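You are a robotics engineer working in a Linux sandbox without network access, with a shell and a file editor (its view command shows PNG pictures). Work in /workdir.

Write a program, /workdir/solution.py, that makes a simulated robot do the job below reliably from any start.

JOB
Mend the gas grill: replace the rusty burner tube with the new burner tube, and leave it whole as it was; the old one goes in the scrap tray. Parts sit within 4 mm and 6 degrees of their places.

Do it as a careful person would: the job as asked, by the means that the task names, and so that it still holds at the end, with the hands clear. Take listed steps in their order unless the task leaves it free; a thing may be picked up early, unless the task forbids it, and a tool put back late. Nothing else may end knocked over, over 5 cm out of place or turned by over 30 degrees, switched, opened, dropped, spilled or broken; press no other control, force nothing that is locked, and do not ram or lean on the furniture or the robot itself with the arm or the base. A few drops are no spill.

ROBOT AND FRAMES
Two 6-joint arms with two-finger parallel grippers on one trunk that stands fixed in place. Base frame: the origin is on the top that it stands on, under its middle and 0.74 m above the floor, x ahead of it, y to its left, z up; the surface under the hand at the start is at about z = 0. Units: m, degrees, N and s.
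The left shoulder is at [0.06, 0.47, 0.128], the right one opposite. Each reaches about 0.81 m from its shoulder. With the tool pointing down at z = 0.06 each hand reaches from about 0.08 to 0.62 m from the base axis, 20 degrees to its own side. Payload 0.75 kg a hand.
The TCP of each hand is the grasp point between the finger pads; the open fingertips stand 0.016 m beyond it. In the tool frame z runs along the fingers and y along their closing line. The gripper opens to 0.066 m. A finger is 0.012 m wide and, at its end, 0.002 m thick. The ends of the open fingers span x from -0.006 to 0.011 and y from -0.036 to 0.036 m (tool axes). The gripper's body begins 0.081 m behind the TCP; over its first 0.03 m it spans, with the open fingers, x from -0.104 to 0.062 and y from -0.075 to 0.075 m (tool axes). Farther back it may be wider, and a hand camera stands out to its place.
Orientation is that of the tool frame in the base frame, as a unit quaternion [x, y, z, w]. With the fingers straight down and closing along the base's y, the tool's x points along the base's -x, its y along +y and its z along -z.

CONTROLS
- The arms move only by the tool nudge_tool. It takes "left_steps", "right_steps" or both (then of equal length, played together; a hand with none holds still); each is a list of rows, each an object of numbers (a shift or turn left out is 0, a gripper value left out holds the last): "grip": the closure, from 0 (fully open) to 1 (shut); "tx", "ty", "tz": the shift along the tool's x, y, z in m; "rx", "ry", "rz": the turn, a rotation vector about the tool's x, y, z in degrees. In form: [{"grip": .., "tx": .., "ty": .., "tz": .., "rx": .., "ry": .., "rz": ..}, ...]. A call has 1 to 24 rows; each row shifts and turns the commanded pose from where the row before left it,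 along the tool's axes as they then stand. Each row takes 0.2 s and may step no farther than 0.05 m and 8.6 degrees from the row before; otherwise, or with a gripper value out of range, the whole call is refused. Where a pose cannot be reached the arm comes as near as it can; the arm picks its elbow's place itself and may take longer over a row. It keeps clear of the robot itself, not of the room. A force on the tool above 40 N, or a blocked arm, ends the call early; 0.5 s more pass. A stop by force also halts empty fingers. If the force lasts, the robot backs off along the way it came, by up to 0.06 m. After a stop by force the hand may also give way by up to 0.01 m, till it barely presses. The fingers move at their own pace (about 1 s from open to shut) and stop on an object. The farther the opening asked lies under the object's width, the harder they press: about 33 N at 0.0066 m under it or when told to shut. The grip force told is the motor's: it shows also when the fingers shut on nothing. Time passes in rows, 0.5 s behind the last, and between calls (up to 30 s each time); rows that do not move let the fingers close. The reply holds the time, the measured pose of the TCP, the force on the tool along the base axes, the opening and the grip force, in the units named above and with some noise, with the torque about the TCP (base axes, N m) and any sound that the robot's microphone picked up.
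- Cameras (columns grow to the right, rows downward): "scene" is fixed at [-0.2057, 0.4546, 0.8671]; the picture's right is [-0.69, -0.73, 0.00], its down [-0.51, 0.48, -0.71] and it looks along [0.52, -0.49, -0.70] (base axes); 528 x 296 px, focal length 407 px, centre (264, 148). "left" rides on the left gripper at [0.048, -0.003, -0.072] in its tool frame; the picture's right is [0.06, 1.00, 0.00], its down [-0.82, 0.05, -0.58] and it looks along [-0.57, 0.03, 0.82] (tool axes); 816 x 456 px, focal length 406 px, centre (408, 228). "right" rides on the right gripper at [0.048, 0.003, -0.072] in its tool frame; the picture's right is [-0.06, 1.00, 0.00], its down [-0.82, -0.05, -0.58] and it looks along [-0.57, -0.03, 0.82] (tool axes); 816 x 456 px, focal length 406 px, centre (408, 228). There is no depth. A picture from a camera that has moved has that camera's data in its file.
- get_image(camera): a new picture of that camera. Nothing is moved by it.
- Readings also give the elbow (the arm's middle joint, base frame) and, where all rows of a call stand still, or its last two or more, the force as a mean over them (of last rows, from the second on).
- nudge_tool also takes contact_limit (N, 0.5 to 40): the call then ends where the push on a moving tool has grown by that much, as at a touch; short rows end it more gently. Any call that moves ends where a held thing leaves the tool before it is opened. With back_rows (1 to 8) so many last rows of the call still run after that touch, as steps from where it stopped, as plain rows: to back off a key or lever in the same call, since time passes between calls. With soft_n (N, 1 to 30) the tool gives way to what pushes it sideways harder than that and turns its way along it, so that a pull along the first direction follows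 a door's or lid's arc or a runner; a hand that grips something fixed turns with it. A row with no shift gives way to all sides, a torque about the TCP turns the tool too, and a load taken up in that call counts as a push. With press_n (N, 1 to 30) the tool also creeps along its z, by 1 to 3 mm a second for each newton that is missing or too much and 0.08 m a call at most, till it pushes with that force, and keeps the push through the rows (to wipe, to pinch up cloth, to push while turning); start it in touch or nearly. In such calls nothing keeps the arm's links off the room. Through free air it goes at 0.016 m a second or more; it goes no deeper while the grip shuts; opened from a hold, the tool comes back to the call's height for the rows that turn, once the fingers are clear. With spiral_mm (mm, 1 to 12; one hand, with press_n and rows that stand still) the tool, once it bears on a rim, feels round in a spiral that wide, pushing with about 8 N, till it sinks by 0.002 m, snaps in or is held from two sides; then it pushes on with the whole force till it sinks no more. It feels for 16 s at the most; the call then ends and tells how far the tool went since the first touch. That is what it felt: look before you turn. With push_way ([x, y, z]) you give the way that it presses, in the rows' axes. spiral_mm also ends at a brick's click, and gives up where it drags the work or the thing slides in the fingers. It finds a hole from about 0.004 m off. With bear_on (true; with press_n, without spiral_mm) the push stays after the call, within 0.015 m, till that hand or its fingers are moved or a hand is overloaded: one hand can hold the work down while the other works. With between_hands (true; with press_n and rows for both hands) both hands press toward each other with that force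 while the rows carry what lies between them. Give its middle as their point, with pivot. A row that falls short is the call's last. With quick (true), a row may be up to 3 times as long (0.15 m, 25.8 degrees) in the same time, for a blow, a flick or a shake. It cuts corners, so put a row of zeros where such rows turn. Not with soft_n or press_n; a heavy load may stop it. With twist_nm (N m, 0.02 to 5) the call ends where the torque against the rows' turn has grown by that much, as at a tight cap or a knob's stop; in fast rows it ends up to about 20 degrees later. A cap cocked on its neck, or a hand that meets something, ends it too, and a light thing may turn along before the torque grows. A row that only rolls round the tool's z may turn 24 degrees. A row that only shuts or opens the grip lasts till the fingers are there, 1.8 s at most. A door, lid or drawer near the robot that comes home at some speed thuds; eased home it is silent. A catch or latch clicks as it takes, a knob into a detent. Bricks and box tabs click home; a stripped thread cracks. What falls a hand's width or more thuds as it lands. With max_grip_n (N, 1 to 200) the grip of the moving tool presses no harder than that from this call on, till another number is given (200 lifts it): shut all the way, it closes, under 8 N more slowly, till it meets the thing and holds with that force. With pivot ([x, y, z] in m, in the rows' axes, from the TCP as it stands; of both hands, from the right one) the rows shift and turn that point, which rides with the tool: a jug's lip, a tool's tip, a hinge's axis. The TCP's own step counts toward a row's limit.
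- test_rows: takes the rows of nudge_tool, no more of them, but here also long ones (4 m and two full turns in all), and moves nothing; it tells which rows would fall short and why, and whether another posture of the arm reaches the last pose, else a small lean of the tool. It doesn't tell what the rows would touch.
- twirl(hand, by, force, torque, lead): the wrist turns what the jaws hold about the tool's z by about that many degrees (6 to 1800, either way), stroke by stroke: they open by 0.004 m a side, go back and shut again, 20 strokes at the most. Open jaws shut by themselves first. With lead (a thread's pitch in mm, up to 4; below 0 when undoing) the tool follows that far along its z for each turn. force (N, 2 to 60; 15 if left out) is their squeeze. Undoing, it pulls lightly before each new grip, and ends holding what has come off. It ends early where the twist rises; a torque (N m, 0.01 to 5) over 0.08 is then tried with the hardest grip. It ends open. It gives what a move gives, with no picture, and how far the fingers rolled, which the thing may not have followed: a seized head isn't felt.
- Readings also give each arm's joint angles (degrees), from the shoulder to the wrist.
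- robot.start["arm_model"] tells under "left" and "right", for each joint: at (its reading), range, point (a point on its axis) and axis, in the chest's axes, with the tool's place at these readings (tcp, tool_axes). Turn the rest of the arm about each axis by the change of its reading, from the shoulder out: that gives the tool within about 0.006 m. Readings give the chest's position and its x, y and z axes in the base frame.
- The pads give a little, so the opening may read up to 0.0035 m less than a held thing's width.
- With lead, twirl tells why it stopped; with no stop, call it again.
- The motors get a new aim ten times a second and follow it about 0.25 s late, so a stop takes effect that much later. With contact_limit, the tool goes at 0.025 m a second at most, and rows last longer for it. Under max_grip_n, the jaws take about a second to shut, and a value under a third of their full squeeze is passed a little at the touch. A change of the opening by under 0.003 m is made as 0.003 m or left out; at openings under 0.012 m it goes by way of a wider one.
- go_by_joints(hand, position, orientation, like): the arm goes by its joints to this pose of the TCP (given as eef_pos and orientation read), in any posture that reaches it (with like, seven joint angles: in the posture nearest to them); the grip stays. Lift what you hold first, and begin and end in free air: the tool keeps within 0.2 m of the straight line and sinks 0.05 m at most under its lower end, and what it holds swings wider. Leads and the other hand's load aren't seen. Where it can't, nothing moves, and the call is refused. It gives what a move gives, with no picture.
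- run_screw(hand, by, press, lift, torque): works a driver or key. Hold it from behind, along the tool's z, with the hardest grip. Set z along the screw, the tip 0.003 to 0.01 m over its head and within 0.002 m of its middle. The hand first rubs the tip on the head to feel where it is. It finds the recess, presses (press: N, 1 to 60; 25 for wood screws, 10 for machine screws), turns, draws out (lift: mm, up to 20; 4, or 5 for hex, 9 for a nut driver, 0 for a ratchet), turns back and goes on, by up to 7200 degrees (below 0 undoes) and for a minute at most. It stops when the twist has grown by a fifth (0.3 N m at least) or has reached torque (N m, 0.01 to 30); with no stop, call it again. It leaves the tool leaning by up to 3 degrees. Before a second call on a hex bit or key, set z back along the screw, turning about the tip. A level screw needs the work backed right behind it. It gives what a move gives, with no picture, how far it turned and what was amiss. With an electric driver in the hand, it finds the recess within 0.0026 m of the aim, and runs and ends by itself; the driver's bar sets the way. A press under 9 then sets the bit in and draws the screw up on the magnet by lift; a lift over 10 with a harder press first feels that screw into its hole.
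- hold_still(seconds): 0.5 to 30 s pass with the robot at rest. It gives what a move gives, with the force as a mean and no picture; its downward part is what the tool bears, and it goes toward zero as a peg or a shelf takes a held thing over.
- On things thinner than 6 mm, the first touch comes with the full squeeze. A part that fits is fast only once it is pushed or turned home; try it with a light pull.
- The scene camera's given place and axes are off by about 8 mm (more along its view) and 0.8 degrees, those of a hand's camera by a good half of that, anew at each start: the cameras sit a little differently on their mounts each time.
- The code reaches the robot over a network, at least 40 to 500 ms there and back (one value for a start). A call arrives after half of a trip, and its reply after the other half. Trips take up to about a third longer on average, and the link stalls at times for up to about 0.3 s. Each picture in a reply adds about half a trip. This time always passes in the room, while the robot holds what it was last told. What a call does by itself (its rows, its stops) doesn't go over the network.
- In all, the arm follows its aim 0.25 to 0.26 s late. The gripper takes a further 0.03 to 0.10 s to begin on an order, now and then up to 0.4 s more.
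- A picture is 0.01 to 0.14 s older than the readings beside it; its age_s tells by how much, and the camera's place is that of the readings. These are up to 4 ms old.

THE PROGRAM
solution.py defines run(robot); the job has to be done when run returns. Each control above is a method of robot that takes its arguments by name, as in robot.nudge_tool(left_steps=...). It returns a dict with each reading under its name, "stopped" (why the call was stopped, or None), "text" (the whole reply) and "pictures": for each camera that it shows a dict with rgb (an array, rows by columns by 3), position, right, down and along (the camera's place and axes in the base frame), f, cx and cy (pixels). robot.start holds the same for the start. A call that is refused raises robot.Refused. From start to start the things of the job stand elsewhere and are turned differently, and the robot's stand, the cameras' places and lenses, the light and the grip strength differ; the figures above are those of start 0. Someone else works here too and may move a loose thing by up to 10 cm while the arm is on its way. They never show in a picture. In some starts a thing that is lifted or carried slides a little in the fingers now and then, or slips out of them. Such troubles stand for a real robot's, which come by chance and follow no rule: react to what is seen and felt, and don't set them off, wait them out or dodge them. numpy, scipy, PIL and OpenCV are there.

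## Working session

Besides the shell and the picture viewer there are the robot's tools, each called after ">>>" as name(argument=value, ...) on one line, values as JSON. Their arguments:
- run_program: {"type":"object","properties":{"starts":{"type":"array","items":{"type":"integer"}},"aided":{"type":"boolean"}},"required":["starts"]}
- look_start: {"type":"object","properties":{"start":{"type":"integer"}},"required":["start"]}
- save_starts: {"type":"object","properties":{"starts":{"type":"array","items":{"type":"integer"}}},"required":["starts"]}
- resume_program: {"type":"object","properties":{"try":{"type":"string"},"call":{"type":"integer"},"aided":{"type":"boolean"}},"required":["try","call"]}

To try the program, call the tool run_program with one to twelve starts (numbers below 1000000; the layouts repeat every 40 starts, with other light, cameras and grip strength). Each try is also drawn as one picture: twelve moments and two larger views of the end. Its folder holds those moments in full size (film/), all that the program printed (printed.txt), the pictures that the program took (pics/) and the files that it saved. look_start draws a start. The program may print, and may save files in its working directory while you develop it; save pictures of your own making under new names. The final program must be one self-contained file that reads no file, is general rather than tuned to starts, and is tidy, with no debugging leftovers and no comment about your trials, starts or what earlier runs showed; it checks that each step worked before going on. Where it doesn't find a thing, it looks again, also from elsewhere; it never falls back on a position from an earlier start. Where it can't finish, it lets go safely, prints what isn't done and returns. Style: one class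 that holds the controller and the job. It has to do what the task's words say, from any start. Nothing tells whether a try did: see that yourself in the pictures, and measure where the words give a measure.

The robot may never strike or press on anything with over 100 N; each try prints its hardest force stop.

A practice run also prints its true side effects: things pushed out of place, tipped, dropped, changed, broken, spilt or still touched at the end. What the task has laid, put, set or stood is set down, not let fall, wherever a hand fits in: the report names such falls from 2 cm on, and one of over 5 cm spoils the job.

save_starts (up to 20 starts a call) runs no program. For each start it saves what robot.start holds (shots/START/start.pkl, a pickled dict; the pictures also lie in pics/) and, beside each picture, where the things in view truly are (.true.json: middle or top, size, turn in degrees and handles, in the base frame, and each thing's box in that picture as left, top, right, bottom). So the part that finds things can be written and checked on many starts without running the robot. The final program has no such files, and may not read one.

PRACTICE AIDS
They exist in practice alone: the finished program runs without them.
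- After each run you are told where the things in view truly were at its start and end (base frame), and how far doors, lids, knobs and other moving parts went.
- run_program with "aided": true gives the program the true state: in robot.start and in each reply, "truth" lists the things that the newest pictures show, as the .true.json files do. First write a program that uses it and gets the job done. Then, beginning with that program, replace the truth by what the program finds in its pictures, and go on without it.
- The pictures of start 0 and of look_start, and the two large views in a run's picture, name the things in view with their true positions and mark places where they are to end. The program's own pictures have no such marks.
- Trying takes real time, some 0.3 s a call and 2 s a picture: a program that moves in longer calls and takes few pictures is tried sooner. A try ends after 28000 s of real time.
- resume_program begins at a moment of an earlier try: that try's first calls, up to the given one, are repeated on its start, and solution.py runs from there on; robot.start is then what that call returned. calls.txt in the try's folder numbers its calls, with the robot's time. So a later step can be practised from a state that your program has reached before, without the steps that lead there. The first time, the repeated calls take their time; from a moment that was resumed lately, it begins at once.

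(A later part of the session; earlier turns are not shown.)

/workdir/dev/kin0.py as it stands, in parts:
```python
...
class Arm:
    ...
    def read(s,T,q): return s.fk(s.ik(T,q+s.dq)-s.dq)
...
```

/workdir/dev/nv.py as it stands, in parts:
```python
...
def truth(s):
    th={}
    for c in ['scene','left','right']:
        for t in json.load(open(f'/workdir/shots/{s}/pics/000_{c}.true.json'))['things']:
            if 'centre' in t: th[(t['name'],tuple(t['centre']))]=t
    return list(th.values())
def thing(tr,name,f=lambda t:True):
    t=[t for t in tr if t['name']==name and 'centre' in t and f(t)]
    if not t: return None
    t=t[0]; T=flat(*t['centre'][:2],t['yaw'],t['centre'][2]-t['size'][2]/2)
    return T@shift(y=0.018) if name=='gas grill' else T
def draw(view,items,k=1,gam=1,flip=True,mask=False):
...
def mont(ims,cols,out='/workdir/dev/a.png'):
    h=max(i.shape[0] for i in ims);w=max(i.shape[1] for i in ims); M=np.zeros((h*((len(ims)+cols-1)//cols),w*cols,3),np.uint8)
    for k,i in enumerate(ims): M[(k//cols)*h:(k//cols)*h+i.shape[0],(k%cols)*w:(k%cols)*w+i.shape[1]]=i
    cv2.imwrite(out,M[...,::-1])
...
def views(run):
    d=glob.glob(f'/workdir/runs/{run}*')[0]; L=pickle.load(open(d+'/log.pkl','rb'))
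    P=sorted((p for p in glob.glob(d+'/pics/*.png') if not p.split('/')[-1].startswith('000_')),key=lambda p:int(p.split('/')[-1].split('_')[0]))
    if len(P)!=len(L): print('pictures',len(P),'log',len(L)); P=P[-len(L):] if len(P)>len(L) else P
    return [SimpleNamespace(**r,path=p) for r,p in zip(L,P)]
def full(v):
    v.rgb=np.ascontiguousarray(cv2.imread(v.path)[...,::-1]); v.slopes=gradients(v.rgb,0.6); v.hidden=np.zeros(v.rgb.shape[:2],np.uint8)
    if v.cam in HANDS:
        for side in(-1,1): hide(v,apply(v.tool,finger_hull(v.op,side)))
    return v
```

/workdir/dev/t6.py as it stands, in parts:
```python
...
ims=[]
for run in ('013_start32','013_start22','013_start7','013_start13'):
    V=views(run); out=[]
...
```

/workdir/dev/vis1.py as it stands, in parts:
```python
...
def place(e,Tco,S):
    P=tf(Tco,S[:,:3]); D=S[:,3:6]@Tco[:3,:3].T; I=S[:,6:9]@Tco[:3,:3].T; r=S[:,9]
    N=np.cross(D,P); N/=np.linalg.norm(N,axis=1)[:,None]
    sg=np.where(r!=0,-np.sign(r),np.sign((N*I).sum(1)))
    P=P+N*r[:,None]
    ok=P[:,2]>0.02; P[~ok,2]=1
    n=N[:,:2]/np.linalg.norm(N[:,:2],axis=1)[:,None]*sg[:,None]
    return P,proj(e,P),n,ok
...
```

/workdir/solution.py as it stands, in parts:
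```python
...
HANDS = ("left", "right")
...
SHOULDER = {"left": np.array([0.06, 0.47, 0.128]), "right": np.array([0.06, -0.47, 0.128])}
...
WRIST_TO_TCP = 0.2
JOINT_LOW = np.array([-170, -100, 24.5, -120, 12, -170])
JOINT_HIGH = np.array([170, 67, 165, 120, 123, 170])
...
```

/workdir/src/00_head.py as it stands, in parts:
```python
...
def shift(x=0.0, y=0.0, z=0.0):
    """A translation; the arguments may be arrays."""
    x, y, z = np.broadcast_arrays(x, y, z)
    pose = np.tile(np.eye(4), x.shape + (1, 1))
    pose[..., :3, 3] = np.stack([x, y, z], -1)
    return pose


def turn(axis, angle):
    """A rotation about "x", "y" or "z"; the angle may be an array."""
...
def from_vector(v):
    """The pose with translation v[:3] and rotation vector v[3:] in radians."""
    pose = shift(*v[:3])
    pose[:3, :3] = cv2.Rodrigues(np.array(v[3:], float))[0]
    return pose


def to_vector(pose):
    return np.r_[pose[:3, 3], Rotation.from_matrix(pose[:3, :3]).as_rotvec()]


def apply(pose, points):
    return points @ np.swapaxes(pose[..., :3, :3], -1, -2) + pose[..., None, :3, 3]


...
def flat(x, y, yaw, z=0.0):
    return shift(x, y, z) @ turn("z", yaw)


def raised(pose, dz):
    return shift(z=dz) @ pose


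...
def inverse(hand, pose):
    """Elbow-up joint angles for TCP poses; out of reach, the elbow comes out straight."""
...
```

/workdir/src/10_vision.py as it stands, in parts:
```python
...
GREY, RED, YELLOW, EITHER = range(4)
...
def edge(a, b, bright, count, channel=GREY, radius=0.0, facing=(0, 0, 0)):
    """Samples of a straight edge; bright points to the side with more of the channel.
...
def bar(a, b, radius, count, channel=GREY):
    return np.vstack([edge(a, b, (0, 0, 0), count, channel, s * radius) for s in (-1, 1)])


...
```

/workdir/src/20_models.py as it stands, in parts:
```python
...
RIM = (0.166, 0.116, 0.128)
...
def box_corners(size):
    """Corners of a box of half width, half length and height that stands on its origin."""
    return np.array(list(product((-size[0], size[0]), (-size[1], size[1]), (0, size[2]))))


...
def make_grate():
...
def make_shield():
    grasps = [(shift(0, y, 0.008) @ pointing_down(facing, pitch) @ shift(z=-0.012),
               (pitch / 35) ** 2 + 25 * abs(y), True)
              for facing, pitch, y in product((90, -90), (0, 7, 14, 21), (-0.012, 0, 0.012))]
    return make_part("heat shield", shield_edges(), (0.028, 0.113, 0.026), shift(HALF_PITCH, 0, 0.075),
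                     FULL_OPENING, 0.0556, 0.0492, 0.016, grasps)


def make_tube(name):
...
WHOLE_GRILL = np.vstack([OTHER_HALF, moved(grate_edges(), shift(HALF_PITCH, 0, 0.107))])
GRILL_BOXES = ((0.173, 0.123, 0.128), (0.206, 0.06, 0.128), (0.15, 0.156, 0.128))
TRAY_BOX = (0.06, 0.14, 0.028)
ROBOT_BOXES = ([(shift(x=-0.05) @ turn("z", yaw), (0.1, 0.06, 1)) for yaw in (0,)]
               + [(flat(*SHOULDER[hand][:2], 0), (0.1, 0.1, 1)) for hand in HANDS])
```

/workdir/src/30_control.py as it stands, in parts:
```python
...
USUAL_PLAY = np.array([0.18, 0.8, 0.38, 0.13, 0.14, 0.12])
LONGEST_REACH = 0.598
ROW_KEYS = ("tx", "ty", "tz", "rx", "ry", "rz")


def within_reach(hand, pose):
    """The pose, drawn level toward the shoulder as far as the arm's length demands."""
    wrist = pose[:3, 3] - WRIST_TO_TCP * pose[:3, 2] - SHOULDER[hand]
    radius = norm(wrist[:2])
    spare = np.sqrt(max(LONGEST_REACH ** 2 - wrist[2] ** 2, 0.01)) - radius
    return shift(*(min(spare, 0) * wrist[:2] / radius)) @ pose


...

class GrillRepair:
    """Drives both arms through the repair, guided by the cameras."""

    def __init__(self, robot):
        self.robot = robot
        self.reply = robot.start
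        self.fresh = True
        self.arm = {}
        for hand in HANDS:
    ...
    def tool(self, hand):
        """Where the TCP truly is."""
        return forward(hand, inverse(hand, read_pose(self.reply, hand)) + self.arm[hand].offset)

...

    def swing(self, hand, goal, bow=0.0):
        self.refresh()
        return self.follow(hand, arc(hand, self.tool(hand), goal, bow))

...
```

View /workdir/dev/a.png

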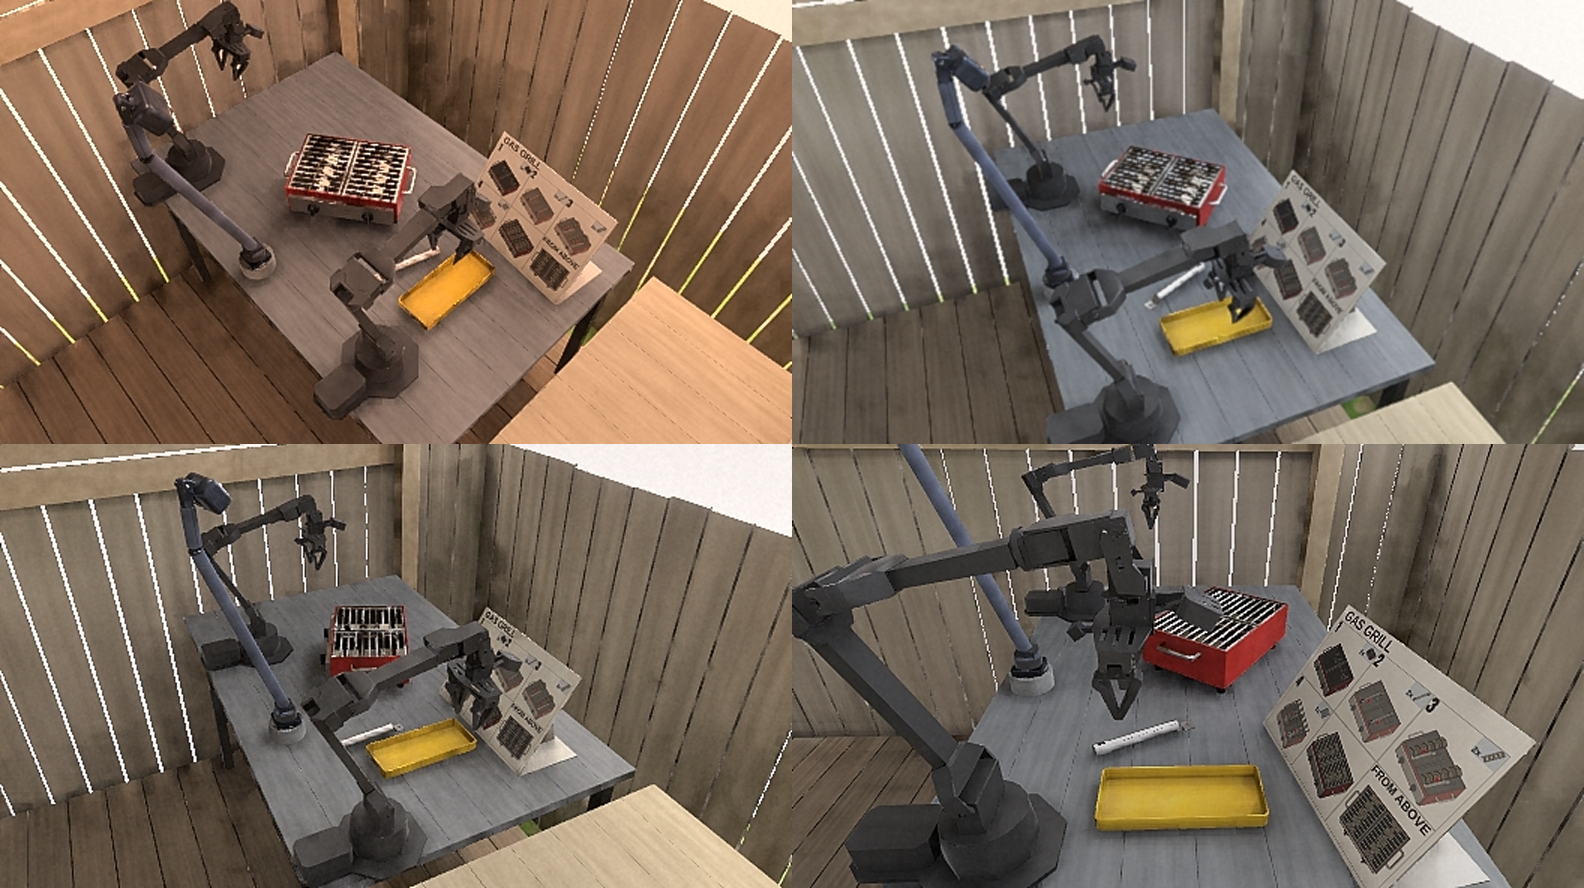

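```bash
cd /workdir && python - <<'E'
s=open('src/20_models.py').read()
s=s[:s.index("ROBOT_BOXES")]
s+='''ROBOT_BOXES = [(shift(x=-0.1), (0.145, 0.045, 1))] + [
    (flat(*SHOULDER[hand][:2], yaw), (0.11, 0.05, 1)) for hand in HANDS for yaw in (0, 45, 90, 135)]


'''
open('src/20_models.py','w').write(s)
s=open('src/30_control.py').read()
a=s.index("def within_reach"); b=s.index("class GrillRepair")
moved_=s[a:b]
s=s[:a].replace("LONGEST_REACH = 0.598\n","")+s[b:]
open('src/30_control.py','w').write(s)
plan='''# ---------------------------------------------------------------- planning

LONGEST_REACH = 0.599
CARRY_HEIGHT = 0.146
STRAIGHT_RISE = 0.03
LEANS = (0, 4, 8, 12, 16, 20)
IMPOSSIBLE = 30
MAP_CENTRE, MAP_HALF, MAP_CELL = np.array([0.3, 0.0]), 0.8, 0.005
MAP_SHAPE = (2 * round(MAP_HALF / MAP_CELL) + 1,) * 2
MAP_LEVELS = (0.034, 0.134)


def wrist_of(hand, tools):
    return tools[..., :3, 3] - WRIST_TO_TCP * tools[..., :3, 2] - SHOULDER[hand]


def within_reach(hand, pose):
    """The pose, drawn level toward the shoulder as far as the arm's length demands."""
    wrist = wrist_of(hand, pose)
    radius = norm(wrist[:2])
    spare = np.sqrt(max(LONGEST_REACH ** 2 - wrist[2] ** 2, 0.01)) - radius
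    return shift(*(min(spare, 0) * wrist[:2] / radius)) @ pose


def polar(hand, point):
    """Bearing and level distance of a point from a shoulder."""
    x, y = np.asarray(point)[:2] - SHOULDER[hand][:2]
    return np.degrees(np.arctan2(y, x)), np.hypot(x, y)


def arc(hand, start, goal):
    """Poses that swing round the shoulder, drawing in and rising early, reaching out late."""
    q0, q1 = inverse(hand, start), inverse(hand, goal)
    spin = (q0[0] - q1[0]) + (q1[5] - q0[5])
    rest = goal[:3, :3] @ start[:3, :3].T @ turn("z", -spin)[:3, :3]
    spin += np.degrees(np.arctan2(rest[1, 0] - rest[0, 1], rest[0, 0] + rest[1, 1]))
    lean = to_vector(inv(turn("z", spin) @ start) @ goal)[3:]
    (b0, r0), (b1, r1) = polar(hand, start[:3, 3]), polar(hand, goal[:3, 3])
    z0, z1 = start[2, 3], goal[2, 3]
    inner, upper = min(r0, r1, 0.55 - 0.003 * min(abs(b1 - b0), 50)), max(z0, z1)
    length = np.radians(abs(b1 - b0)) * inner + 1.5 * (r0 + r1 - 2 * inner + abs(z1 - z0))
    count = 2 + int(max(length / 0.022, (abs(spin) + np.degrees(norm(lean))) / 4.2))
    poses = []
    for t in np.sin(np.arange(1, count) / count * np.pi / 2) ** 2:
        early, late = (1 - t) ** 3, t ** 3
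        pose = turn("z", t * spin) @ start @ from_vector(np.r_[0, 0, 0, t * lean])
        pose[:3, 3] = (flat(*SHOULDER[hand][:2], b0 + t * (b1 - b0))
                       @ shift(inner + early * (r0 - inner) + late * (r1 - inner), 0,
                               upper + early * (z0 - upper) + late * (z1 - upper)))[:3, 3]
        poses.append(within_reach(hand, pose))
    return np.array(poses + [goal])


def lifted(hand, part, poses, lean, rise=None):
    """The part on its way up from poses, by default at the height where it is carried.

    Once free of its seat it leans, so that the wrist comes nearer to the shoulder.
    """
    top = np.maximum(CARRY_HEIGHT - poses[..., 2, 3], STRAIGHT_RISE + 0.01)
    rise = top if rise is None else np.minimum(rise, top)
    away = np.einsum("...i,...ij->...j", poses[..., :2, 3] - SHOULDER[hand][:2], poses[..., :2, :2])
    angle = lean * np.clip((rise - STRAIGHT_RISE) / (top - STRAIGHT_RISE), 0, 1) / norm(away, axis=-1)
    pitch, roll = np.clip(angle * away[..., 1], -10, 10), -angle * away[..., 0]
    dip = np.radians(part.size[1] * np.abs(pitch) + part.size[0] * np.abs(roll))
    middle = shift(z=part.size[2] / 2)
    return shift(z=rise + dip) @ poses @ middle @ turn("x", pitch) @ turn("y", roll) @ inv(middle)


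def stretch(hand, tools):
    """A cost that rises to 1 as the elbow straightens, and steeply beyond the arm's reach."""
    reach = norm(wrist_of(hand, tools), axis=-1)
    return np.maximum(10 * reach - 5, 0) ** 2 + 3000 * np.maximum(reach - LONGEST_REACH, 0)


def lift_costs(hand, part, poses, grasps):
    """For each lean, pose and grasp, what it costs to lift the part."""
    return np.array([stretch(hand, lifted(hand, part, poses, lean)[..., None, :, :] @ grasps) + lean / 25
                     for lean in LEANS])


def gripper_points(spread):
    """Points on the fingers, the camera and the underside of the gripper, in the tool's frame."""
    half = [(0.003, spread / 2 + 0.002, 0.016), (0.01, spread / 2 + 0.015, -0.015),
            (0, spread / 2 + 0.042, -0.05), (0.07, 0.022, -0.062), (0.062, 0.02, -0.081),
            (-0.104, 0.02, -0.081)] + [(x, 0.07, -0.081) for x in (-0.104, -0.05, 0.005, 0.062)]
    return np.vstack([half, np.array(half) * (1, -1, 1)])


def map_cells(points):
    cells = np.round((points[..., :2] - MAP_CENTRE + MAP_HALF) / MAP_CELL).astype(np.int32)
    return np.clip(cells, 0, MAP_SHAPE[0] - 1)


def footprints(boxes, above=0.0):
    """A map of the table that is 1 under the boxes that stand taller than above."""
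    covered = np.zeros(MAP_SHAPE, np.uint8)
    for pose, size in boxes:
        corners = apply(pose, box_corners(size))
        if corners[:, 2].max() > above:
            cv2.fillConvexPoly(covered, cv2.convexHull(map_cells(corners)), 1)
    return covered


def crowding_map(boxes, bare):
    """For each level over the table, what it costs to be near the boxes or off the bare table."""
    doubtful = cv2.GaussianBlur(1 - bare.astype(np.float32), (0, 0), 0.015 / MAP_CELL)
    layers = []
    for level, weight in zip((0,) + MAP_LEVELS, (4, 1, 0.5)):
        room = cv2.distanceTransform(1 - footprints(boxes, level), cv2.DIST_L2, 5) * MAP_CELL
        layers.append(np.interp(room, (0, 0.005, 0.012, 0.025, 0.05), (20, 6, 1.5, 0.4, 0))
                      + weight * doubtful ** 2)
    return np.array(layers)


def crowding(costs, points):
    cells = map_cells(points)
    met = costs[np.searchsorted(MAP_LEVELS, points[..., 2]), cells[..., 1], cells[..., 0]]
    return met.max(-1) + met.mean(-1)


def effort(hand, part, poses, costs):
    """For each pose and grasp, what it costs to take or set the part there.

    costs is a crowding map, or None within the grill.
    """
    tools = poses[:, None] @ part.grasps
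    q = inverse(hand, tools)
    beyond = np.maximum(JOINT_LOW + 8 - q, q - JOINT_HIGH + 8).clip(0)
    beyond[..., 2] *= q[..., 2] > 90
    total = (stretch(hand, raised(tools, STRAIGHT_RISE)) + beyond.sum(-1) + (q[..., 5] / 250) ** 2
             + lift_costs(hand, part, poses, part.grasps).min(0))
    if costs is None:
        return total + stretch(hand, tools) + IMPOSSIBLE * ~part.narrow
    return total + crowding(costs, apply(tools, gripper_points(part.spread)))


def table_spots(part, hands, costs, count=1200):
    """Roomy places for the part on the table that these arms may reach, and their costs."""
    x, y = (a.ravel() for a in np.meshgrid(np.arange(0, 0.7, 0.015), np.arange(-0.7, 0.7, 0.015)))
    radii = np.array([np.hypot(x - SHOULDER[hand][0], y - SHOULDER[hand][1]) for hand in hands])
    near = (radii.min(0) > 0.27) & (radii.max(0) < (0.66 if len(set(hands)) > 1 else 0.5))
    poses = (shift(x[near], y[near])[:, None] @ turn("z", np.arange(0, 360, 15))).reshape(-1, 4, 4)
    crowded = crowding(costs, apply(poses, part.outline))
    guess = crowded + sum(np.maximum(10 * r[near] - 5, 0).repeat(24) ** 2 for r in radii)
    best = np.argsort(guess + np.random.default_rng(0).random(len(guess)))[:count]
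    return poses[best], crowded[best]


'''
open('src/25_plan.py','w').write(plan)
s=open('src/30_control.py').read()
s=s.replace("def swing(self, hand, goal, bow=0.0):","def swing(self, hand, goal):").replace("arc(hand, self.tool(hand), goal, bow)","arc(hand, self.tool(hand), goal)")
open('src/30_control.py','w').write(s)
job='''
    # ------------------------------------------------------------ choosing a way

    def boxes(self, *leave_out):
        """What stands on the table, each thing as poses and sizes of boxes."""
        things = [part for part in self.parts + [self.tray]
                  if part.pose is not None and not any(part is other for other in leave_out)]
        return (ROBOT_BOXES + [(self.grill, size) for size in GRILL_BOXES]
                + [(thing.pose, thing.size) for thing in things])

    def surroundings(self, part, pose):
        """The crowding map for a hand that works on the part at pose; None within the grill."""
        if over(self.grill, RIM, pose):
            return None
        in_tray = over(self.tray.pose, self.tray.size, pose)
        return crowding_map(self.boxes(part, self.tray if in_tray else None), self.bare)

    def goals(self, part, place, hand, costs):
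        """Poses that put the part in its place, and their costs."""
        if place == SEAT:
            turns = (0,) if part in (self.old, self.new) else (0, 180)
            return self.grill @ part.seat @ turn("z", turns), np.array(turns) / 360
        if place == TRAY:
            ways = np.array(list(product((-0.02, 0, 0.02), (-6, 0, 6), (0, 180))))
            return (self.tray.pose @ shift(ways[:, 0], 0, 0.004) @ turn("z", ways[:, 1] + ways[:, 2]),
                    (ways[:, 0] / 0.02) ** 2 + (ways[:, 1] / 8) ** 2)
        poses, crowded = table_spots(part, [hand], costs, 400)
        return poses, crowded + np.maximum(0.4 - np.abs(poses[:, 1, 3]), 0) * 4

    def plan(self, part, place):
        """The next move of the part: straight to its place, or to where it can be taken anew."""
        costs = crowding_map(self.boxes(part), self.bare)
        around = self.surroundings(part, part.pose)
        takes, sets, ways = {}, {}, []
        for hand in HANDS:
            takes[hand] = effort(hand, part, part.pose[None], around)[0] + part.awkward
            poses, extra = self.goals(part, place, hand, costs)
            there = costs if place == TABLE else self.surroundings(part, poses[0])
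            sets[hand] = effort(hand, part, poses, there) + extra[:, None]
            ways.append(cheapest(hand, part, poses, takes[hand] + sets[hand], place))
        if min(way.cost for way in ways) > HANDOVER_COST + 1:
            for first, second in product(HANDS, HANDS):
                onward = sets[second].min(0) + part.awkward
                if takes[first].min() + onward.min() + HANDOVER_COST < min(way.cost for way in ways):
                    poses, extra = table_spots(part, (first, second), costs)
                    extra += (effort(second, part, poses, costs) + onward).min(1) + HANDOVER_COST
                    total = takes[first] + effort(first, part, poses, costs) + extra[:, None]
                    ways.append(cheapest(first, part, poses, total, TABLE))
        return min(ways, key=lambda way: way.cost)
'''
open('src/40_choose.py','w').write(job)
s=open('src/25_plan.py').read()
s=s.replace("IMPOSSIBLE = 30\n","IMPOSSIBLE = 30\nHANDOVER_COST = 2.5\nSEAT, TABLE, TRAY = \"seat\", \"table\", \"tray\"\n")
s+='''def over(container, size, pose):
    """Whether the middle of a thing lies within the outline of a container."""
    return bool((np.abs((inv(container) @ pose)[:2, 3]) < size[:2]).all())


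def cheapest(hand, part, poses, costs, place):
    i, j = np.unravel_index(costs.argmin(), costs.shape)
    return SimpleNamespace(cost=costs[i, j], hand=hand, grasp=part.grasps[j], goal=poses[i], place=place)


'''
open('src/25_plan.py','w').write(s)
E
cd dev && cat > p1.py <<'E'
from nv import *
def setup(s):
    tr=truth(s); x=GrillRepair.__new__(GrillRepair); x.grill=thing(tr,'gas grill')
    x.grate,x.shield,x.old,x.new=x.parts=[make_grate(),make_shield(),make_tube('old'),make_tube('new')]
    for p in x.parts: p.pose=x.grill@p.seat
    x.new.pose=thing(tr,'burner tube',lambda t:t['centre'][2]<0.03)
    x.tray=SimpleNamespace(pose=thing(tr,'scrap tray'),size=TRAY_BOX); x.leaf=thing(tr,'leaflet')
    x.bare=footprints([(x.leaf,(0.21,0.097,0.26))])==0
    X,Y=np.meshgrid(np.arange(321)*0.005-0.5,np.arange(321)*0.005-0.8); x.bare&=(np.abs(Y)<0.62)&(X>-0.07)
    return x
def gname(g):
    z=g[:3,2]; return '(%+.0f p%.0f r%.0f y%.0f)'%(np.degrees(np.arctan2(-g[1,0],-g[0,0])),np.degrees(np.arcsin(-g[2,0])),np.degrees(np.arcsin(g[2,1])),1e3*(g@shift(z=0.007))[1,3])
def leafdist(x,P):
    L=apply(inv(x.leaf),P.reshape(-1,3)); sg=np.sign((inv(x.leaf)@[0,0,0,1])[1]); y=L[:,1]*sg
    front=(y-0.097+L[:,2]*0.193/0.265)*0.81
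    return np.max([front,np.abs(L[:,0])-0.21,L[:,2]-0.265,-y-0.097],0).min()
def boxdist(T,size,P):
    L=apply(inv(T),P.reshape(-1,3)); return np.max([np.abs(L[:,0])-size[0],np.abs(L[:,1])-size[1],L[:,2]-size[2]],0).min()
if __name__=='__main__':
  for s in map(int,sys.argv[1:]) if sys.argv[1:] else range(40):
    x=setup(s); out=[]; t0=time.time()
    for p,pl in ((x.grate,TABLE),(x.shield,TABLE),(x.old,TRAY),(x.new,SEAT),(x.shield,SEAT),(x.grate,SEAT)):
        for k in range(3):
            w=x.plan(p,pl); h=w.hand; ls=[]; tops=[]; ds=[]
            for T in (p.pose,w.goal):
                lean=LEANS[lift_costs(h,p,T,w.grasp[None]).argmin()]; tops.append(lifted(h,p,T,lean)@w.grasp); ls.append(lean)
                ds+=[norm(wrist_of(h,T@w.grasp)),norm(wrist_of(h,tops[-1]))]
            path=np.concatenate([arc(h,*tops),[p.pose@w.grasp,w.goal@w.grasp]]); pts=np.concatenate([apply(path,gripper_points(p.spread)),apply(path@inv(w.grasp),p.outline)],1)
            dl=leafdist(x,pts); dm=boxdist(*ROBOT_BOXES[0],pts); dg=min(boxdist(x.grill,b,pts[:-2]) for b in GRILL_BOXES)
            flag=w.cost>3.5 or dl<0.03 or dm<0.02 or dg<0.01
            out.append(f"{p.name[:3]}>{w.place[:2]}:{h[0]}{w.cost:.1f}"+(f"{gname(w.grasp)}{ls} d{[round(1e3*d) for d in ds]} leaf{dl*1e3:.0f} mast{dm*1e3:.0f} gr{dg*1e3:.0f}" if flag and '-v' or len(sys.argv)>1 else ''))
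            p.pose=w.goal
            if w.place==pl: break
    print(s,'%.0fs'%(time.time()-t0),' '.join(o.split('(')[0] for o in out)); 
    for o in out:
        if '(' in o: print('       ',o)
    sys.stdout.flush()
E
timeout 550 python p1.py
```

```text
0 1s gra>ta:l0.4 hea>ta:l0.2 old>tr:r1.7 new>se:r3.8 hea>se:l0.2 gra>se:l0.4
        new>se:r3.8(-90 p7 r0 y8)[0, 8] d[388, 445, 560, 568] leaf90 mast124 gr18Traceback (most recent call last):
  File "/workdir/dev/p1.py", line 21, in <module>
    x=setup(s); out=[]; t0=time.time()
  File "/workdir/dev/p1.py", line 8, in setup
    x.bare=footprints([(x.leaf,(0.21,0.097,0.26))])==0
           ~~~~~~~~~~^^^^^^^^^^^^^^^^^^^^^^^^^^^^^^
  File "src", line 568, in footprints
  File "src", line 50, in apply
TypeError: 'NoneType' object is not subscriptable
```

```bash
cd /workdir/dev && python - <<'E'
from nv import *
for s in range(40):
    tr=truth(s); miss=[n for n in('leaflet','scrap tray','gas grill') if thing(tr,n) is None]+(['tube'] if thing(tr,'burner tube',lambda t:t['centre'][2]<0.03) is None else [])
    if miss: print(s,miss)
E
sed -i "s/x.leaf=thing(tr,'leaflet')/x.leaf=thing(tr,'leaflet')\n    if x.leaf is None: x.leaf=flat(0.9,-0.6,-90)/" p1.py; timeout 550 python p1.py
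```

```text
1 ['leaflet']
2 ['leaflet']
3 ['leaflet']
4 ['leaflet']
5 ['leaflet']
11 ['leaflet']
12 ['leaflet']
14 ['leaflet']
15 ['leaflet']
16 ['leaflet']
18 ['leaflet']
19 ['leaflet']
20 ['leaflet']
27 ['leaflet']
30 ['leaflet']
33 ['leaflet']
36 ['leaflet']
38 ['leaflet']
39 ['leaflet']
0 1s gra>ta:l0.4 hea>ta:l0.2 old>tr:r1.7 new>se:r3.8 hea>se:l0.2 gra>se:l0.4
        new>se:r3.8(-90 p7 r0 y8)[0, 8] d[388, 445, 560, 568] leaf90 mast124 gr18
1 1s gra>ta:l0.0 hea>ta:l2.1 old>tr:r2.9 new>se:l3.1 hea>se:l0.6 gra>se:l0.0
2 2s gra>ta:l0.4 hea>ta:l1.1 old>ta:l4.0 old>tr:r0.6 new>ta:r5.2 new>se:l1.5 hea>se:l0.2 gra>se:l0.3
        old>ta:l4.0(+90 p15 r0 y0)[0, 0] d[481, 517, 503, 547] leaf412 mast27 gr18
        new>ta:r5.2(+90 p28 r0 y0)[0, 0] d[373, 425, 427, 473] leaf314 mast48 gr53
3 1s gra>ta:l0.3 hea>ta:r0.3 old>tr:r0.3 new>se:r2.5 hea>se:r0.3 gra>se:l0.3
4 1s gra>ta:l1.9 hea>ta:r2.1 old>tr:r1.7 new>se:r3.4 hea>se:r1.3 gra>se:l1.9
5 2s gra>ta:l0.2 hea>ta:l1.3 old>ta:l3.8 old>tr:r0.1 new>ta:r3.8 new>se:l1.2 hea>se:l0.9 gra>se:l0.2
        old>ta:l3.8(-90 p15 r7 y0)[0, 0] d[508, 542, 498, 542] leaf421 mast35 gr18
        new>ta:r3.8(+90 p7 r0 y0)[0, 0] d[417, 471, 399, 455] leaf265 mast48 gr18
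6 1s gra>ta:l1.1 hea>ta:r0.2 old>tr:r0.1 new>se:r3.1 hea>se:r0.2 gra>se:l1.1
7 3s gra>ta:l1.1 hea>ta:l1.4 old>ta:l3.0 old>tr:r0.1 new>ta:r2.9 new>se:l0.3 hea>se:l0.4 gra>se:l0.6
8 2s gra>ta:l1.7 hea>ta:l0.7 old>tr:r2.9 new>se:r4.3 hea>se:l0.7 gra>se:l1.7
        new>se:r4.3(-90 p0 r-7 y0)[0, 16] d[382, 440, 582, 558] leaf127 mast167 gr18
9 1s gra>ta:l0.4 hea>ta:r0.5 old>tr:r0.5 new>se:r24.3 hea>se:r0.5 gra>se:l0.4
        new>se:r24.3(+90 p15 r7 y0)[0, 0] d[334, 397, 486, 521] leaf85 mast118 gr18
10 3s gra>ta:l0.4 hea>ta:l1.0 old>ta:l4.7 old>tr:r0.5 new>ta:r3.7 new>se:l0.6 hea>se:l0.0 gra>se:l0.3
        old>ta:l4.7(+90 p15 r-7 y0)[0, 0] d[421, 462, 514, 556] leaf135 mast27 gr18
        new>ta:r3.7(-90 p15 r0 y0)[0, 0] d[397, 452, 366, 425] leaf80 mast33 gr24
11 1s gra>ta:l0.2 hea>ta:l0.4 old>tr:r1.4 new>se:r1.9 hea>se:l0.3 gra>se:l0.2
12 2s gra>ta:l0.2 hea>ta:l1.1 old>tr:r3.4 new>se:r3.9 hea>se:l0.1 gra>se:l0.2
        new>se:r3.9(-90 p7 r-7 y0)[0, 20] d[380, 438, 591, 553] leaf357 mast88 gr19
13 2s gra>ta:l1.4 hea>ta:l1.1 old>ta:l3.3 old>tr:r0.1 new>ta:r3.6 new>se:l0.7 hea>se:l1.0 gra>se:l1.4
        new>ta:r3.6(+90 p0 r0 y0)[0, 0] d[351, 414, 442, 493] leaf115 mast51 gr70
14 2s gra>ta:l1.2 hea>ta:l0.4 old>ta:l4.6 old>tr:r0.7 new>se:l2.3 hea>se:l0.4 gra>se:l0.1
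        old>ta:l4.6(+90 p0 r0 y0)[0, 0] d[503, 539, 507, 553] leaf403 mast40 gr18
15 3s gra>ta:l1.4 hea>ta:l0.6 old>ta:l3.1 old>tr:r0.1 new>ta:r3.6 new>se:l0.6 hea>se:l0.6 gra>se:l0.4
        new>ta:r3.6(-90 p0 r0 y0)[0, 0] d[511, 556, 456, 506] leaf213 mast51 gr68
16 1s gra>ta:l0.4 hea>ta:l0.3 old>tr:r1.2 new>se:r3.3 hea>se:l0.3 gra>se:l0.4
17 1s gra>ta:l0.3 hea>ta:l1.7 old>ta:l4.6 old>tr:r0.4 new>ta:r4.5 new>se:l1.3 hea>se:l1.5 gra>se:l0.3
        old>ta:l4.6(+90 p15 r-7 y0)[0, 0] d[509, 543, 517, 560] leaf186 mast42 gr18
        new>ta:r4.5(+90 p0 r0 y0)[0, 0] d[371, 431, 428, 481] leaf102 mast35 gr34
18 1s gra>ta:l0.1 hea>ta:l1.5 old>tr:r3.4 new>ta:r5.0 new>se:l2.3 hea>se:l0.5 gra>se:l0.0
        new>ta:r5.0(-90 p0 r0 y0)[0, 0] d[308, 378, 343, 407] leaf494 mast39 gr30
19 0s gra>ta:l0.7 hea>ta:r2.3 old>tr:r3.1 new>se:r4.4 hea>se:r2.3 gra>se:l0.7
        new>se:r4.4(+90 p15 r-7 y-8)[0, 8] d[353, 413, 589, 596] leaf246 mast206 gr18
20 0s gra>ta:l1.0 hea>ta:r0.9 old>tr:r0.1 new>se:r1.0 hea>se:r0.2 gra>se:l1.0
21 1s gra>ta:l0.3 hea>ta:l1.3 old>ta:l4.5 old>tr:r0.3 new>ta:r4.4 new>se:l1.7 hea>se:l1.1 gra>se:l0.3
        old>ta:l4.5(-90 p15 r7 y0)[0, 0] d[503, 538, 524, 566] leaf207 mast21 gr18
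        new>ta:r4.4(+90 p0 r0 y0)[0, 0] d[368, 428, 378, 437] leaf161 mast42 gr43
22 0s gra>ta:l2.6 hea>ta:r1.5 old>tr:r1.0 new>se:r1.5 hea>se:r0.7 gra>se:l2.6
23 0s gra>ta:r1.5 hea>ta:r0.3 old>tr:r0.1 new>se:r2.4 hea>se:r0.3 gra>se:r0.3
        gra>ta:r1.5(+180 p8 r0 y0)[0, 0] d[500, 517, 295, 368] leaf149 mast12 gr18
        gra>se:r0.3(+180 p8 r0 y0)[0, 0] d[295, 368, 500, 517] leaf149 mast12 gr18
24 3s gra>ta:l1.1 hea>ta:l1.6 old>ta:l3.4 old>tr:r0.0 new>ta:r3.4 new>se:l0.8 hea>se:l1.6 gra>se:l0.7
25 1s gra>ta:l0.7 hea>ta:l1.6 old>tr:r3.1 new>ta:r8.1 new>se:l2.2 hea>se:l0.7 gra>se:l0.7
        new>ta:r8.1(+90 p28 r-6 y0)[0, 0] d[506, 544, 417, 463] leaf49 mast30 gr18
26 2s gra>ta:l1.1 hea>ta:l1.0 old>ta:l3.3 old>tr:r0.2 new>ta:r4.0 new>se:l0.8 hea>se:l0.0 gra>se:l0.6
        new>ta:r4.0(-90 p7 r0 y0)[0, 0] d[495, 541, 385, 442] leaf82 mast48 gr35
27 2s gra>ta:l0.3 hea>ta:l1.0 old>ta:l4.1 old>tr:r0.5 new>ta:r5.0 new>se:l1.2 hea>se:l0.1 gra>se:l0.3
        old>ta:l4.1(+90 p15 r0 y0)[0, 0] d[433, 473, 518, 561] leaf412 mast30 gr18
        new>ta:r5.0(+90 p7 r7 y0)[0, 0] d[484, 530, 404, 459] leaf243 mast46 gr45
28 0s gra>ta:l0.2 hea>ta:l0.6 old>tr:r1.8 new>se:r3.0 hea>se:l0.5 gra>se:l0.2
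29 1s gra>ta:r1.3 hea>ta:r4.5 old>tr:r0.1 new>se:r0.5 hea>se:r1.6 gra>se:r0.1
        gra>ta:r1.3(+180 p0 r0 y0)[0, 0] d[489, 507, 295, 369] leaf152 mast14 gr18
        hea>ta:r4.5(+90 p21 r0 y-2)[0, 0] d[453, 482, 533, 573] leaf147 mast21 gr18
        gra>se:r0.1(+180 p0 r0 y0)[0, 0] d[295, 369, 489, 507] leaf152 mast14 gr18
30 1s gra>ta:l0.6 hea>ta:l0.3 old>tr:r3.4 new>se:r3.6 hea>se:l0.3 gra>se:l0.6
        new>se:r3.6(-90 p7 r-7 y0)[0, 20] d[256, 336, 590, 553] leaf373 mast81 gr19
31 1s gra>ta:l0.6 hea>ta:l1.1 old>ta:l4.3 old>tr:r0.5 new>se:l3.0 hea>se:l0.2 gra>se:l0.4
        old>ta:l4.3(+90 p15 r0 y0)[0, 0] d[476, 513, 487, 533] leaf123 mast35 gr18
32 1s gra>ta:l1.4 hea>ta:l0.2 old>ta:l4.3 old>tr:r0.5 new>se:l2.9 hea>se:l0.2 gra>se:l0.3
        old>ta:l4.3(+90 p15 r0 y0)[0, 0] d[388, 432, 508, 551] leaf116 mast25 gr18
33 0s gra>ta:r0.4 hea>ta:l0.7 old>tr:r0.6 new>se:r1.4 hea>se:l0.7 gra>se:r0.2
34 2s gra>ta:l0.8 hea>ta:l1.0 old>ta:l7.0 old>tr:r0.6 new>se:l1.8 hea>se:l0.0 gra>se:l0.5
        old>ta:l7.0(+90 p15 r-7 y0)[0, 12] d[392, 435, 593, 596] leaf174 mast-26 gr18
35 0s gra>ta:l0.4 hea>ta:l0.2 old>tr:r0.8 new>se:r1.0 hea>se:l0.2 gra>se:l0.4
36 0s gra>ta:l1.5 hea>ta:l0.8 old>tr:r0.1 new>se:r3.1 hea>se:l0.8 gra>se:l1.5
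37 0s gra>ta:r0.5 hea>ta:l0.5 old>tr:r0.6 new>se:r2.2 hea>se:l0.5 gra>se:r0.4
        gra>ta:r0.5(+180 p16 r0 y0)[0, 0] d[486, 503, 399, 454] leaf25 mast95 gr19
        gra>se:r0.4(+180 p16 r0 y0)[0, 0] d[399, 454, 486, 503] leaf25 mast95 gr19
38 0s gra>ta:l0.8 hea>ta:r2.7 old>tr:r2.5 new>se:r2.5 hea>se:r1.9 gra>se:l0.8
39 0s gra>ta:l0.5 hea>ta:r1.2 old>tr:r0.6 new>se:r1.0 hea>se:r0.8 gra>se:l0.5
```

```bash
cd /workdir && python - <<'E'
s=open('src/20_models.py').read()
s=s.replace("ROBOT_BOXES = [(shift(x=-0.1), (0.145, 0.045, 1))] + [","ROBOT_BOXES = [(shift(x=-0.1), (0.115, 0.025, 1)), (shift(), (0.045, 0.045, 0.09))] + [")
open('src/20_models.py','w').write(s)
s=open('src/25_plan.py').read()
a=s.index("def cheapest")
s=s[:a]+'''def best_lean(hand, part, pose, grasp):
    return LEANS[lift_costs(hand, part, pose, grasp[None]).argmin()]


def cheapest(hand, part, poses, total, costs, place):
    """Of the moves with the least total, the best one when its way through the air counts too."""
    ways = []
    for index in np.argsort(total, axis=None)[:120:8]:
        i, j = np.unravel_index(index, total.shape)
        if ways and total[i, j] > min(way.cost for way in ways):
            break
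        grasp = part.grasps[j]
        path = arc(hand, *(lifted(hand, part, pose, best_lean(hand, part, pose, grasp)) @ grasp
                           for pose in (part.pose, poses[i])))
        points = np.vstack([gripper_points(part.width), apply(inv(grasp), part.outline)])
        ways.append(SimpleNamespace(cost=total[i, j] + crowding(costs, apply(path, points)).max(),
                                    hand=hand, grasp=grasp, goal=poses[i], place=place))
    return min(ways, key=lambda way: way.cost)


'''
open('src/25_plan.py','w').write(s)
s=open('src/40_choose.py').read()
s=s.replace("takes[hand] + sets[hand], place)","takes[hand] + sets[hand], costs, place)").replace("poses, total, TABLE)","poses, total, costs, TABLE)")
open('src/40_choose.py','w').write(s)
E
cd dev && cat > p2.py <<'E'
from p1 import *
def px(P): return np.round(np.stack([(0.7-P[...,1])*380,(0.8-P[...,0])*380],-1)).astype(np.int32)
def rect(im,T,size,col,th=1): cv2.polylines(im,[cv2.convexHull(px(apply(T,box_corners(size))))],True,col,th)
ims=[]
for s in map(int,sys.argv[1:]):
    x=setup(s); im=np.full((350,532,3),255,np.uint8); cv2.putText(im,str(s),(5,20),0,0.7,(0,0,0),2)
    for T,size in x.boxes(): rect(im,T,size,(0,0,0))
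    rect(im,x.leaf,(0.21,0.097,0.1),(150,150,150)); txt=[]
    for (p,pl),col in zip(((x.grate,TABLE),(x.shield,TABLE),(x.old,TRAY),(x.new,SEAT)),((0,160,0),(0,160,160),(220,80,0),(0,0,255))):
        for k in range(3):
            w=x.plan(p,pl); rect(im,w.goal,p.size,col,2); txt.append(f"{w.hand[0]}{w.cost:.1f}{gname(w.grasp)}")
            if p in(x.old,x.new):
                for T in (p.pose,w.goal):
                    if not over(x.grill,RIM,T): cv2.polylines(im,[cv2.convexHull(px(apply(T@w.grasp,gripper_points(p.spread))))],True,col,1)
            p.pose=w.goal
            if w.place==pl: break
    print(s,txt); ims.append(im)
mont(ims,3)
E
python p2.py 9 34 25 2 10 21 29 23 18 && echo ok
```

```text
9 ['l0.4(-0 p16 r0 y0)', 'r0.5(+90 p14 r0 y-1)', 'r0.5(+90 p15 r0 y0)', 'r24.3(+90 p15 r7 y0)']
34 ['l0.9(-0 p0 r0 y0)', 'l1.2(+90 p0 r0 y-0)', 'l10.2(-90 p15 r-7 y8)', 'r0.4(+90 p15 r0 y0)', 'l1.8(+90 p0 r7 y0)']
25 ['l0.7(-0 p24 r0 y0)', 'l1.6(+90 p21 r0 y-2)', 'r3.1(+90 p15 r7 y0)', 'r8.1(+90 p28 r-6 y0)', 'l2.2(+90 p15 r-7 y0)']
2 ['l0.4(-0 p8 r0 y0)', 'l1.2(+90 p7 r0 y-1)', 'l4.0(+90 p15 r0 y0)', 'r0.6(-90 p15 r0 y0)', 'r5.2(+90 p28 r0 y0)', 'l1.5(+90 p15 r-7 y0)']
10 ['l0.4(-0 p8 r0 y0)', 'l1.2(+90 p0 r0 y-0)', 'l4.7(+90 p15 r-7 y0)', 'r0.5(-90 p0 r0 y0)', 'r3.7(-90 p15 r0 y0)', 'l0.6(+90 p15 r0 y0)']
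21 ['l0.3(-0 p16 r0 y0)', 'l1.4(-90 p14 r0 y1)', 'l4.5(-90 p15 r7 y0)', 'r0.3(+90 p0 r0 y0)', 'r4.4(+90 p0 r0 y0)', 'l1.7(-90 p15 r7 y0)']
29 ['r1.6(+180 p0 r0 y0)', 'r4.5(+90 p21 r0 y-2)', 'r0.1(+90 p0 r0 y0)', 'r0.5(+90 p0 r0 y0)']
23 ['r1.8(+180 p8 r0 y0)', 'r0.3(+90 p0 r0 y-0)', 'r0.1(+90 p7 r0 y0)', 'r2.4(+90 p7 r-7 y0)']
18 ['l0.1(-0 p0 r0 y0)', 'l1.7(+90 p0 r0 y-0)', 'r3.4(+90 p15 r7 y0)', 'r5.0(-90 p0 r0 y0)', 'l2.3(+90 p15 r0 y0)']
ok
```

View /workdir/dev/a.png

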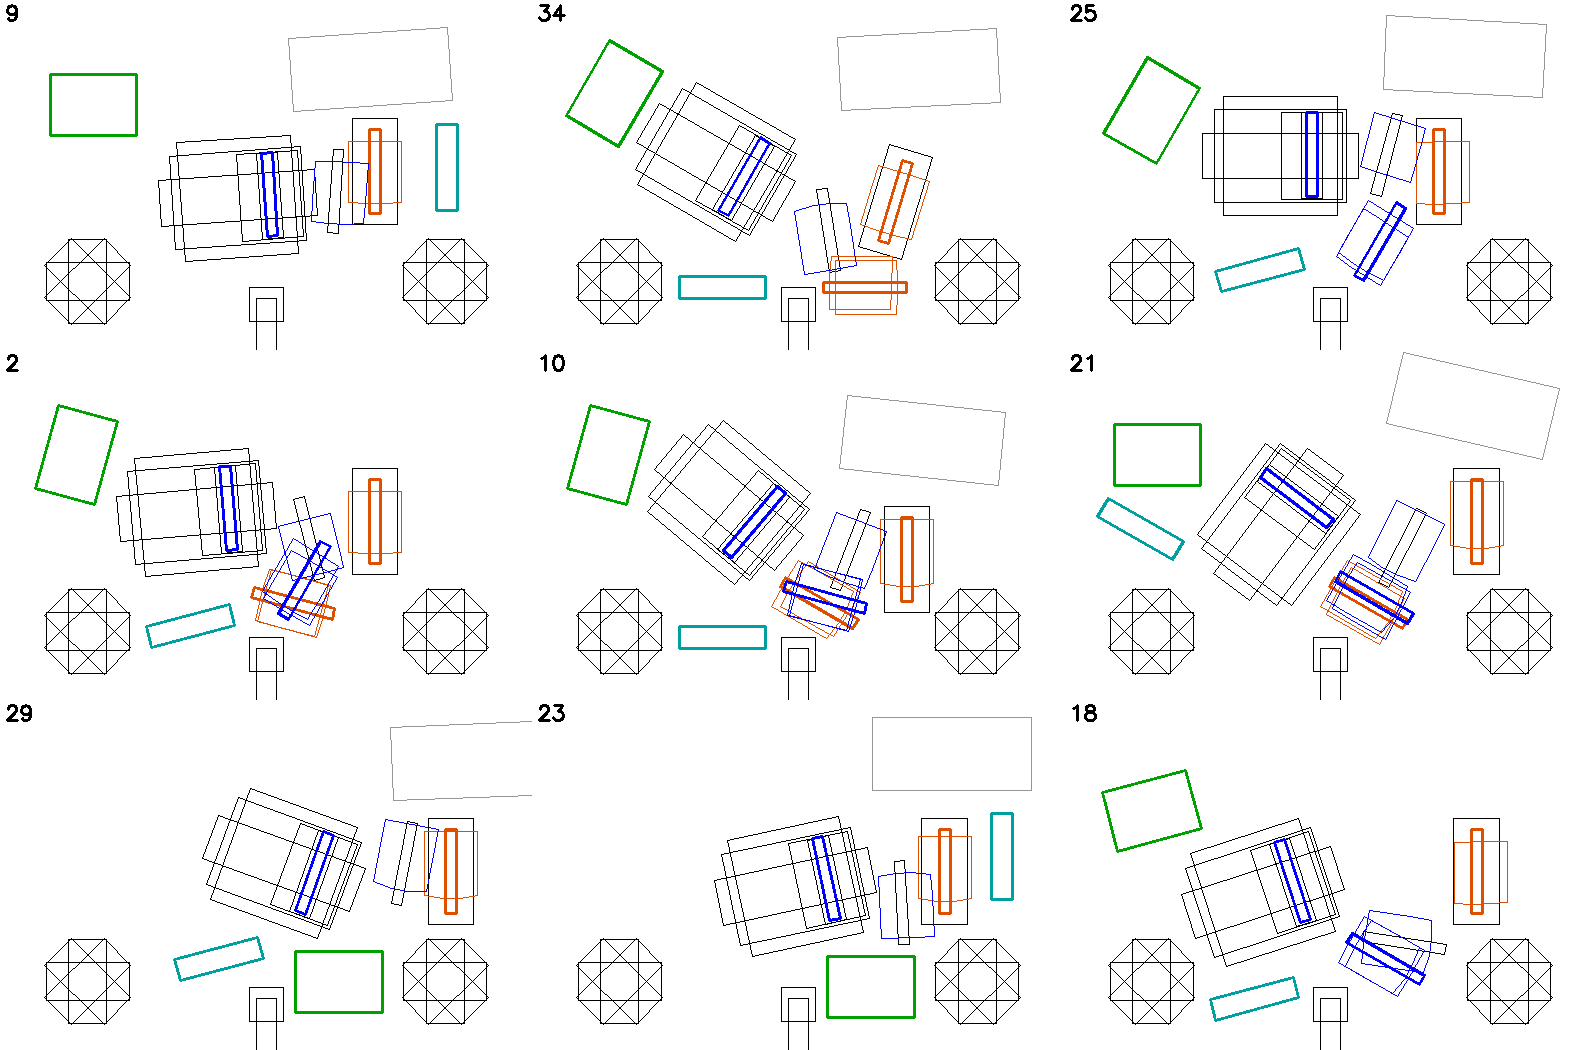

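```bash
cd /workdir/dev && cat > t7.py <<'E'
from nv import *
ims=[]
H=np.vstack([bar((s*0.201,-0.04,0.1),(s*0.201,0.04,0.1),0.005,12,EITHER) for s in(-1,1)]+[edge((-0.16,-0.135,z),(0.16,-0.135,z),(0,1,0),40) for z in(0.02,0.085)]+[edge((s*0.084,-0.156,0.035),(s*0.084,-0.156,0.07),(1,0,0),10) for s in(-1,1)])
for run,idx in (('013_start32',(3,8,9)),('013_start7',(7,8,9)),('013_start13',(3,8,9))):
    V=views(run)
    for i in idx:
        v=full(V[i]); f=v.fits.get(len(WHOLE_GRILL)); ims.append(draw(v,[(H,f['pose'],(0,255,0))],0.8,mask=False))
mont(ims,3)
E
python t7.py && echo ok
```

```text
ok
```

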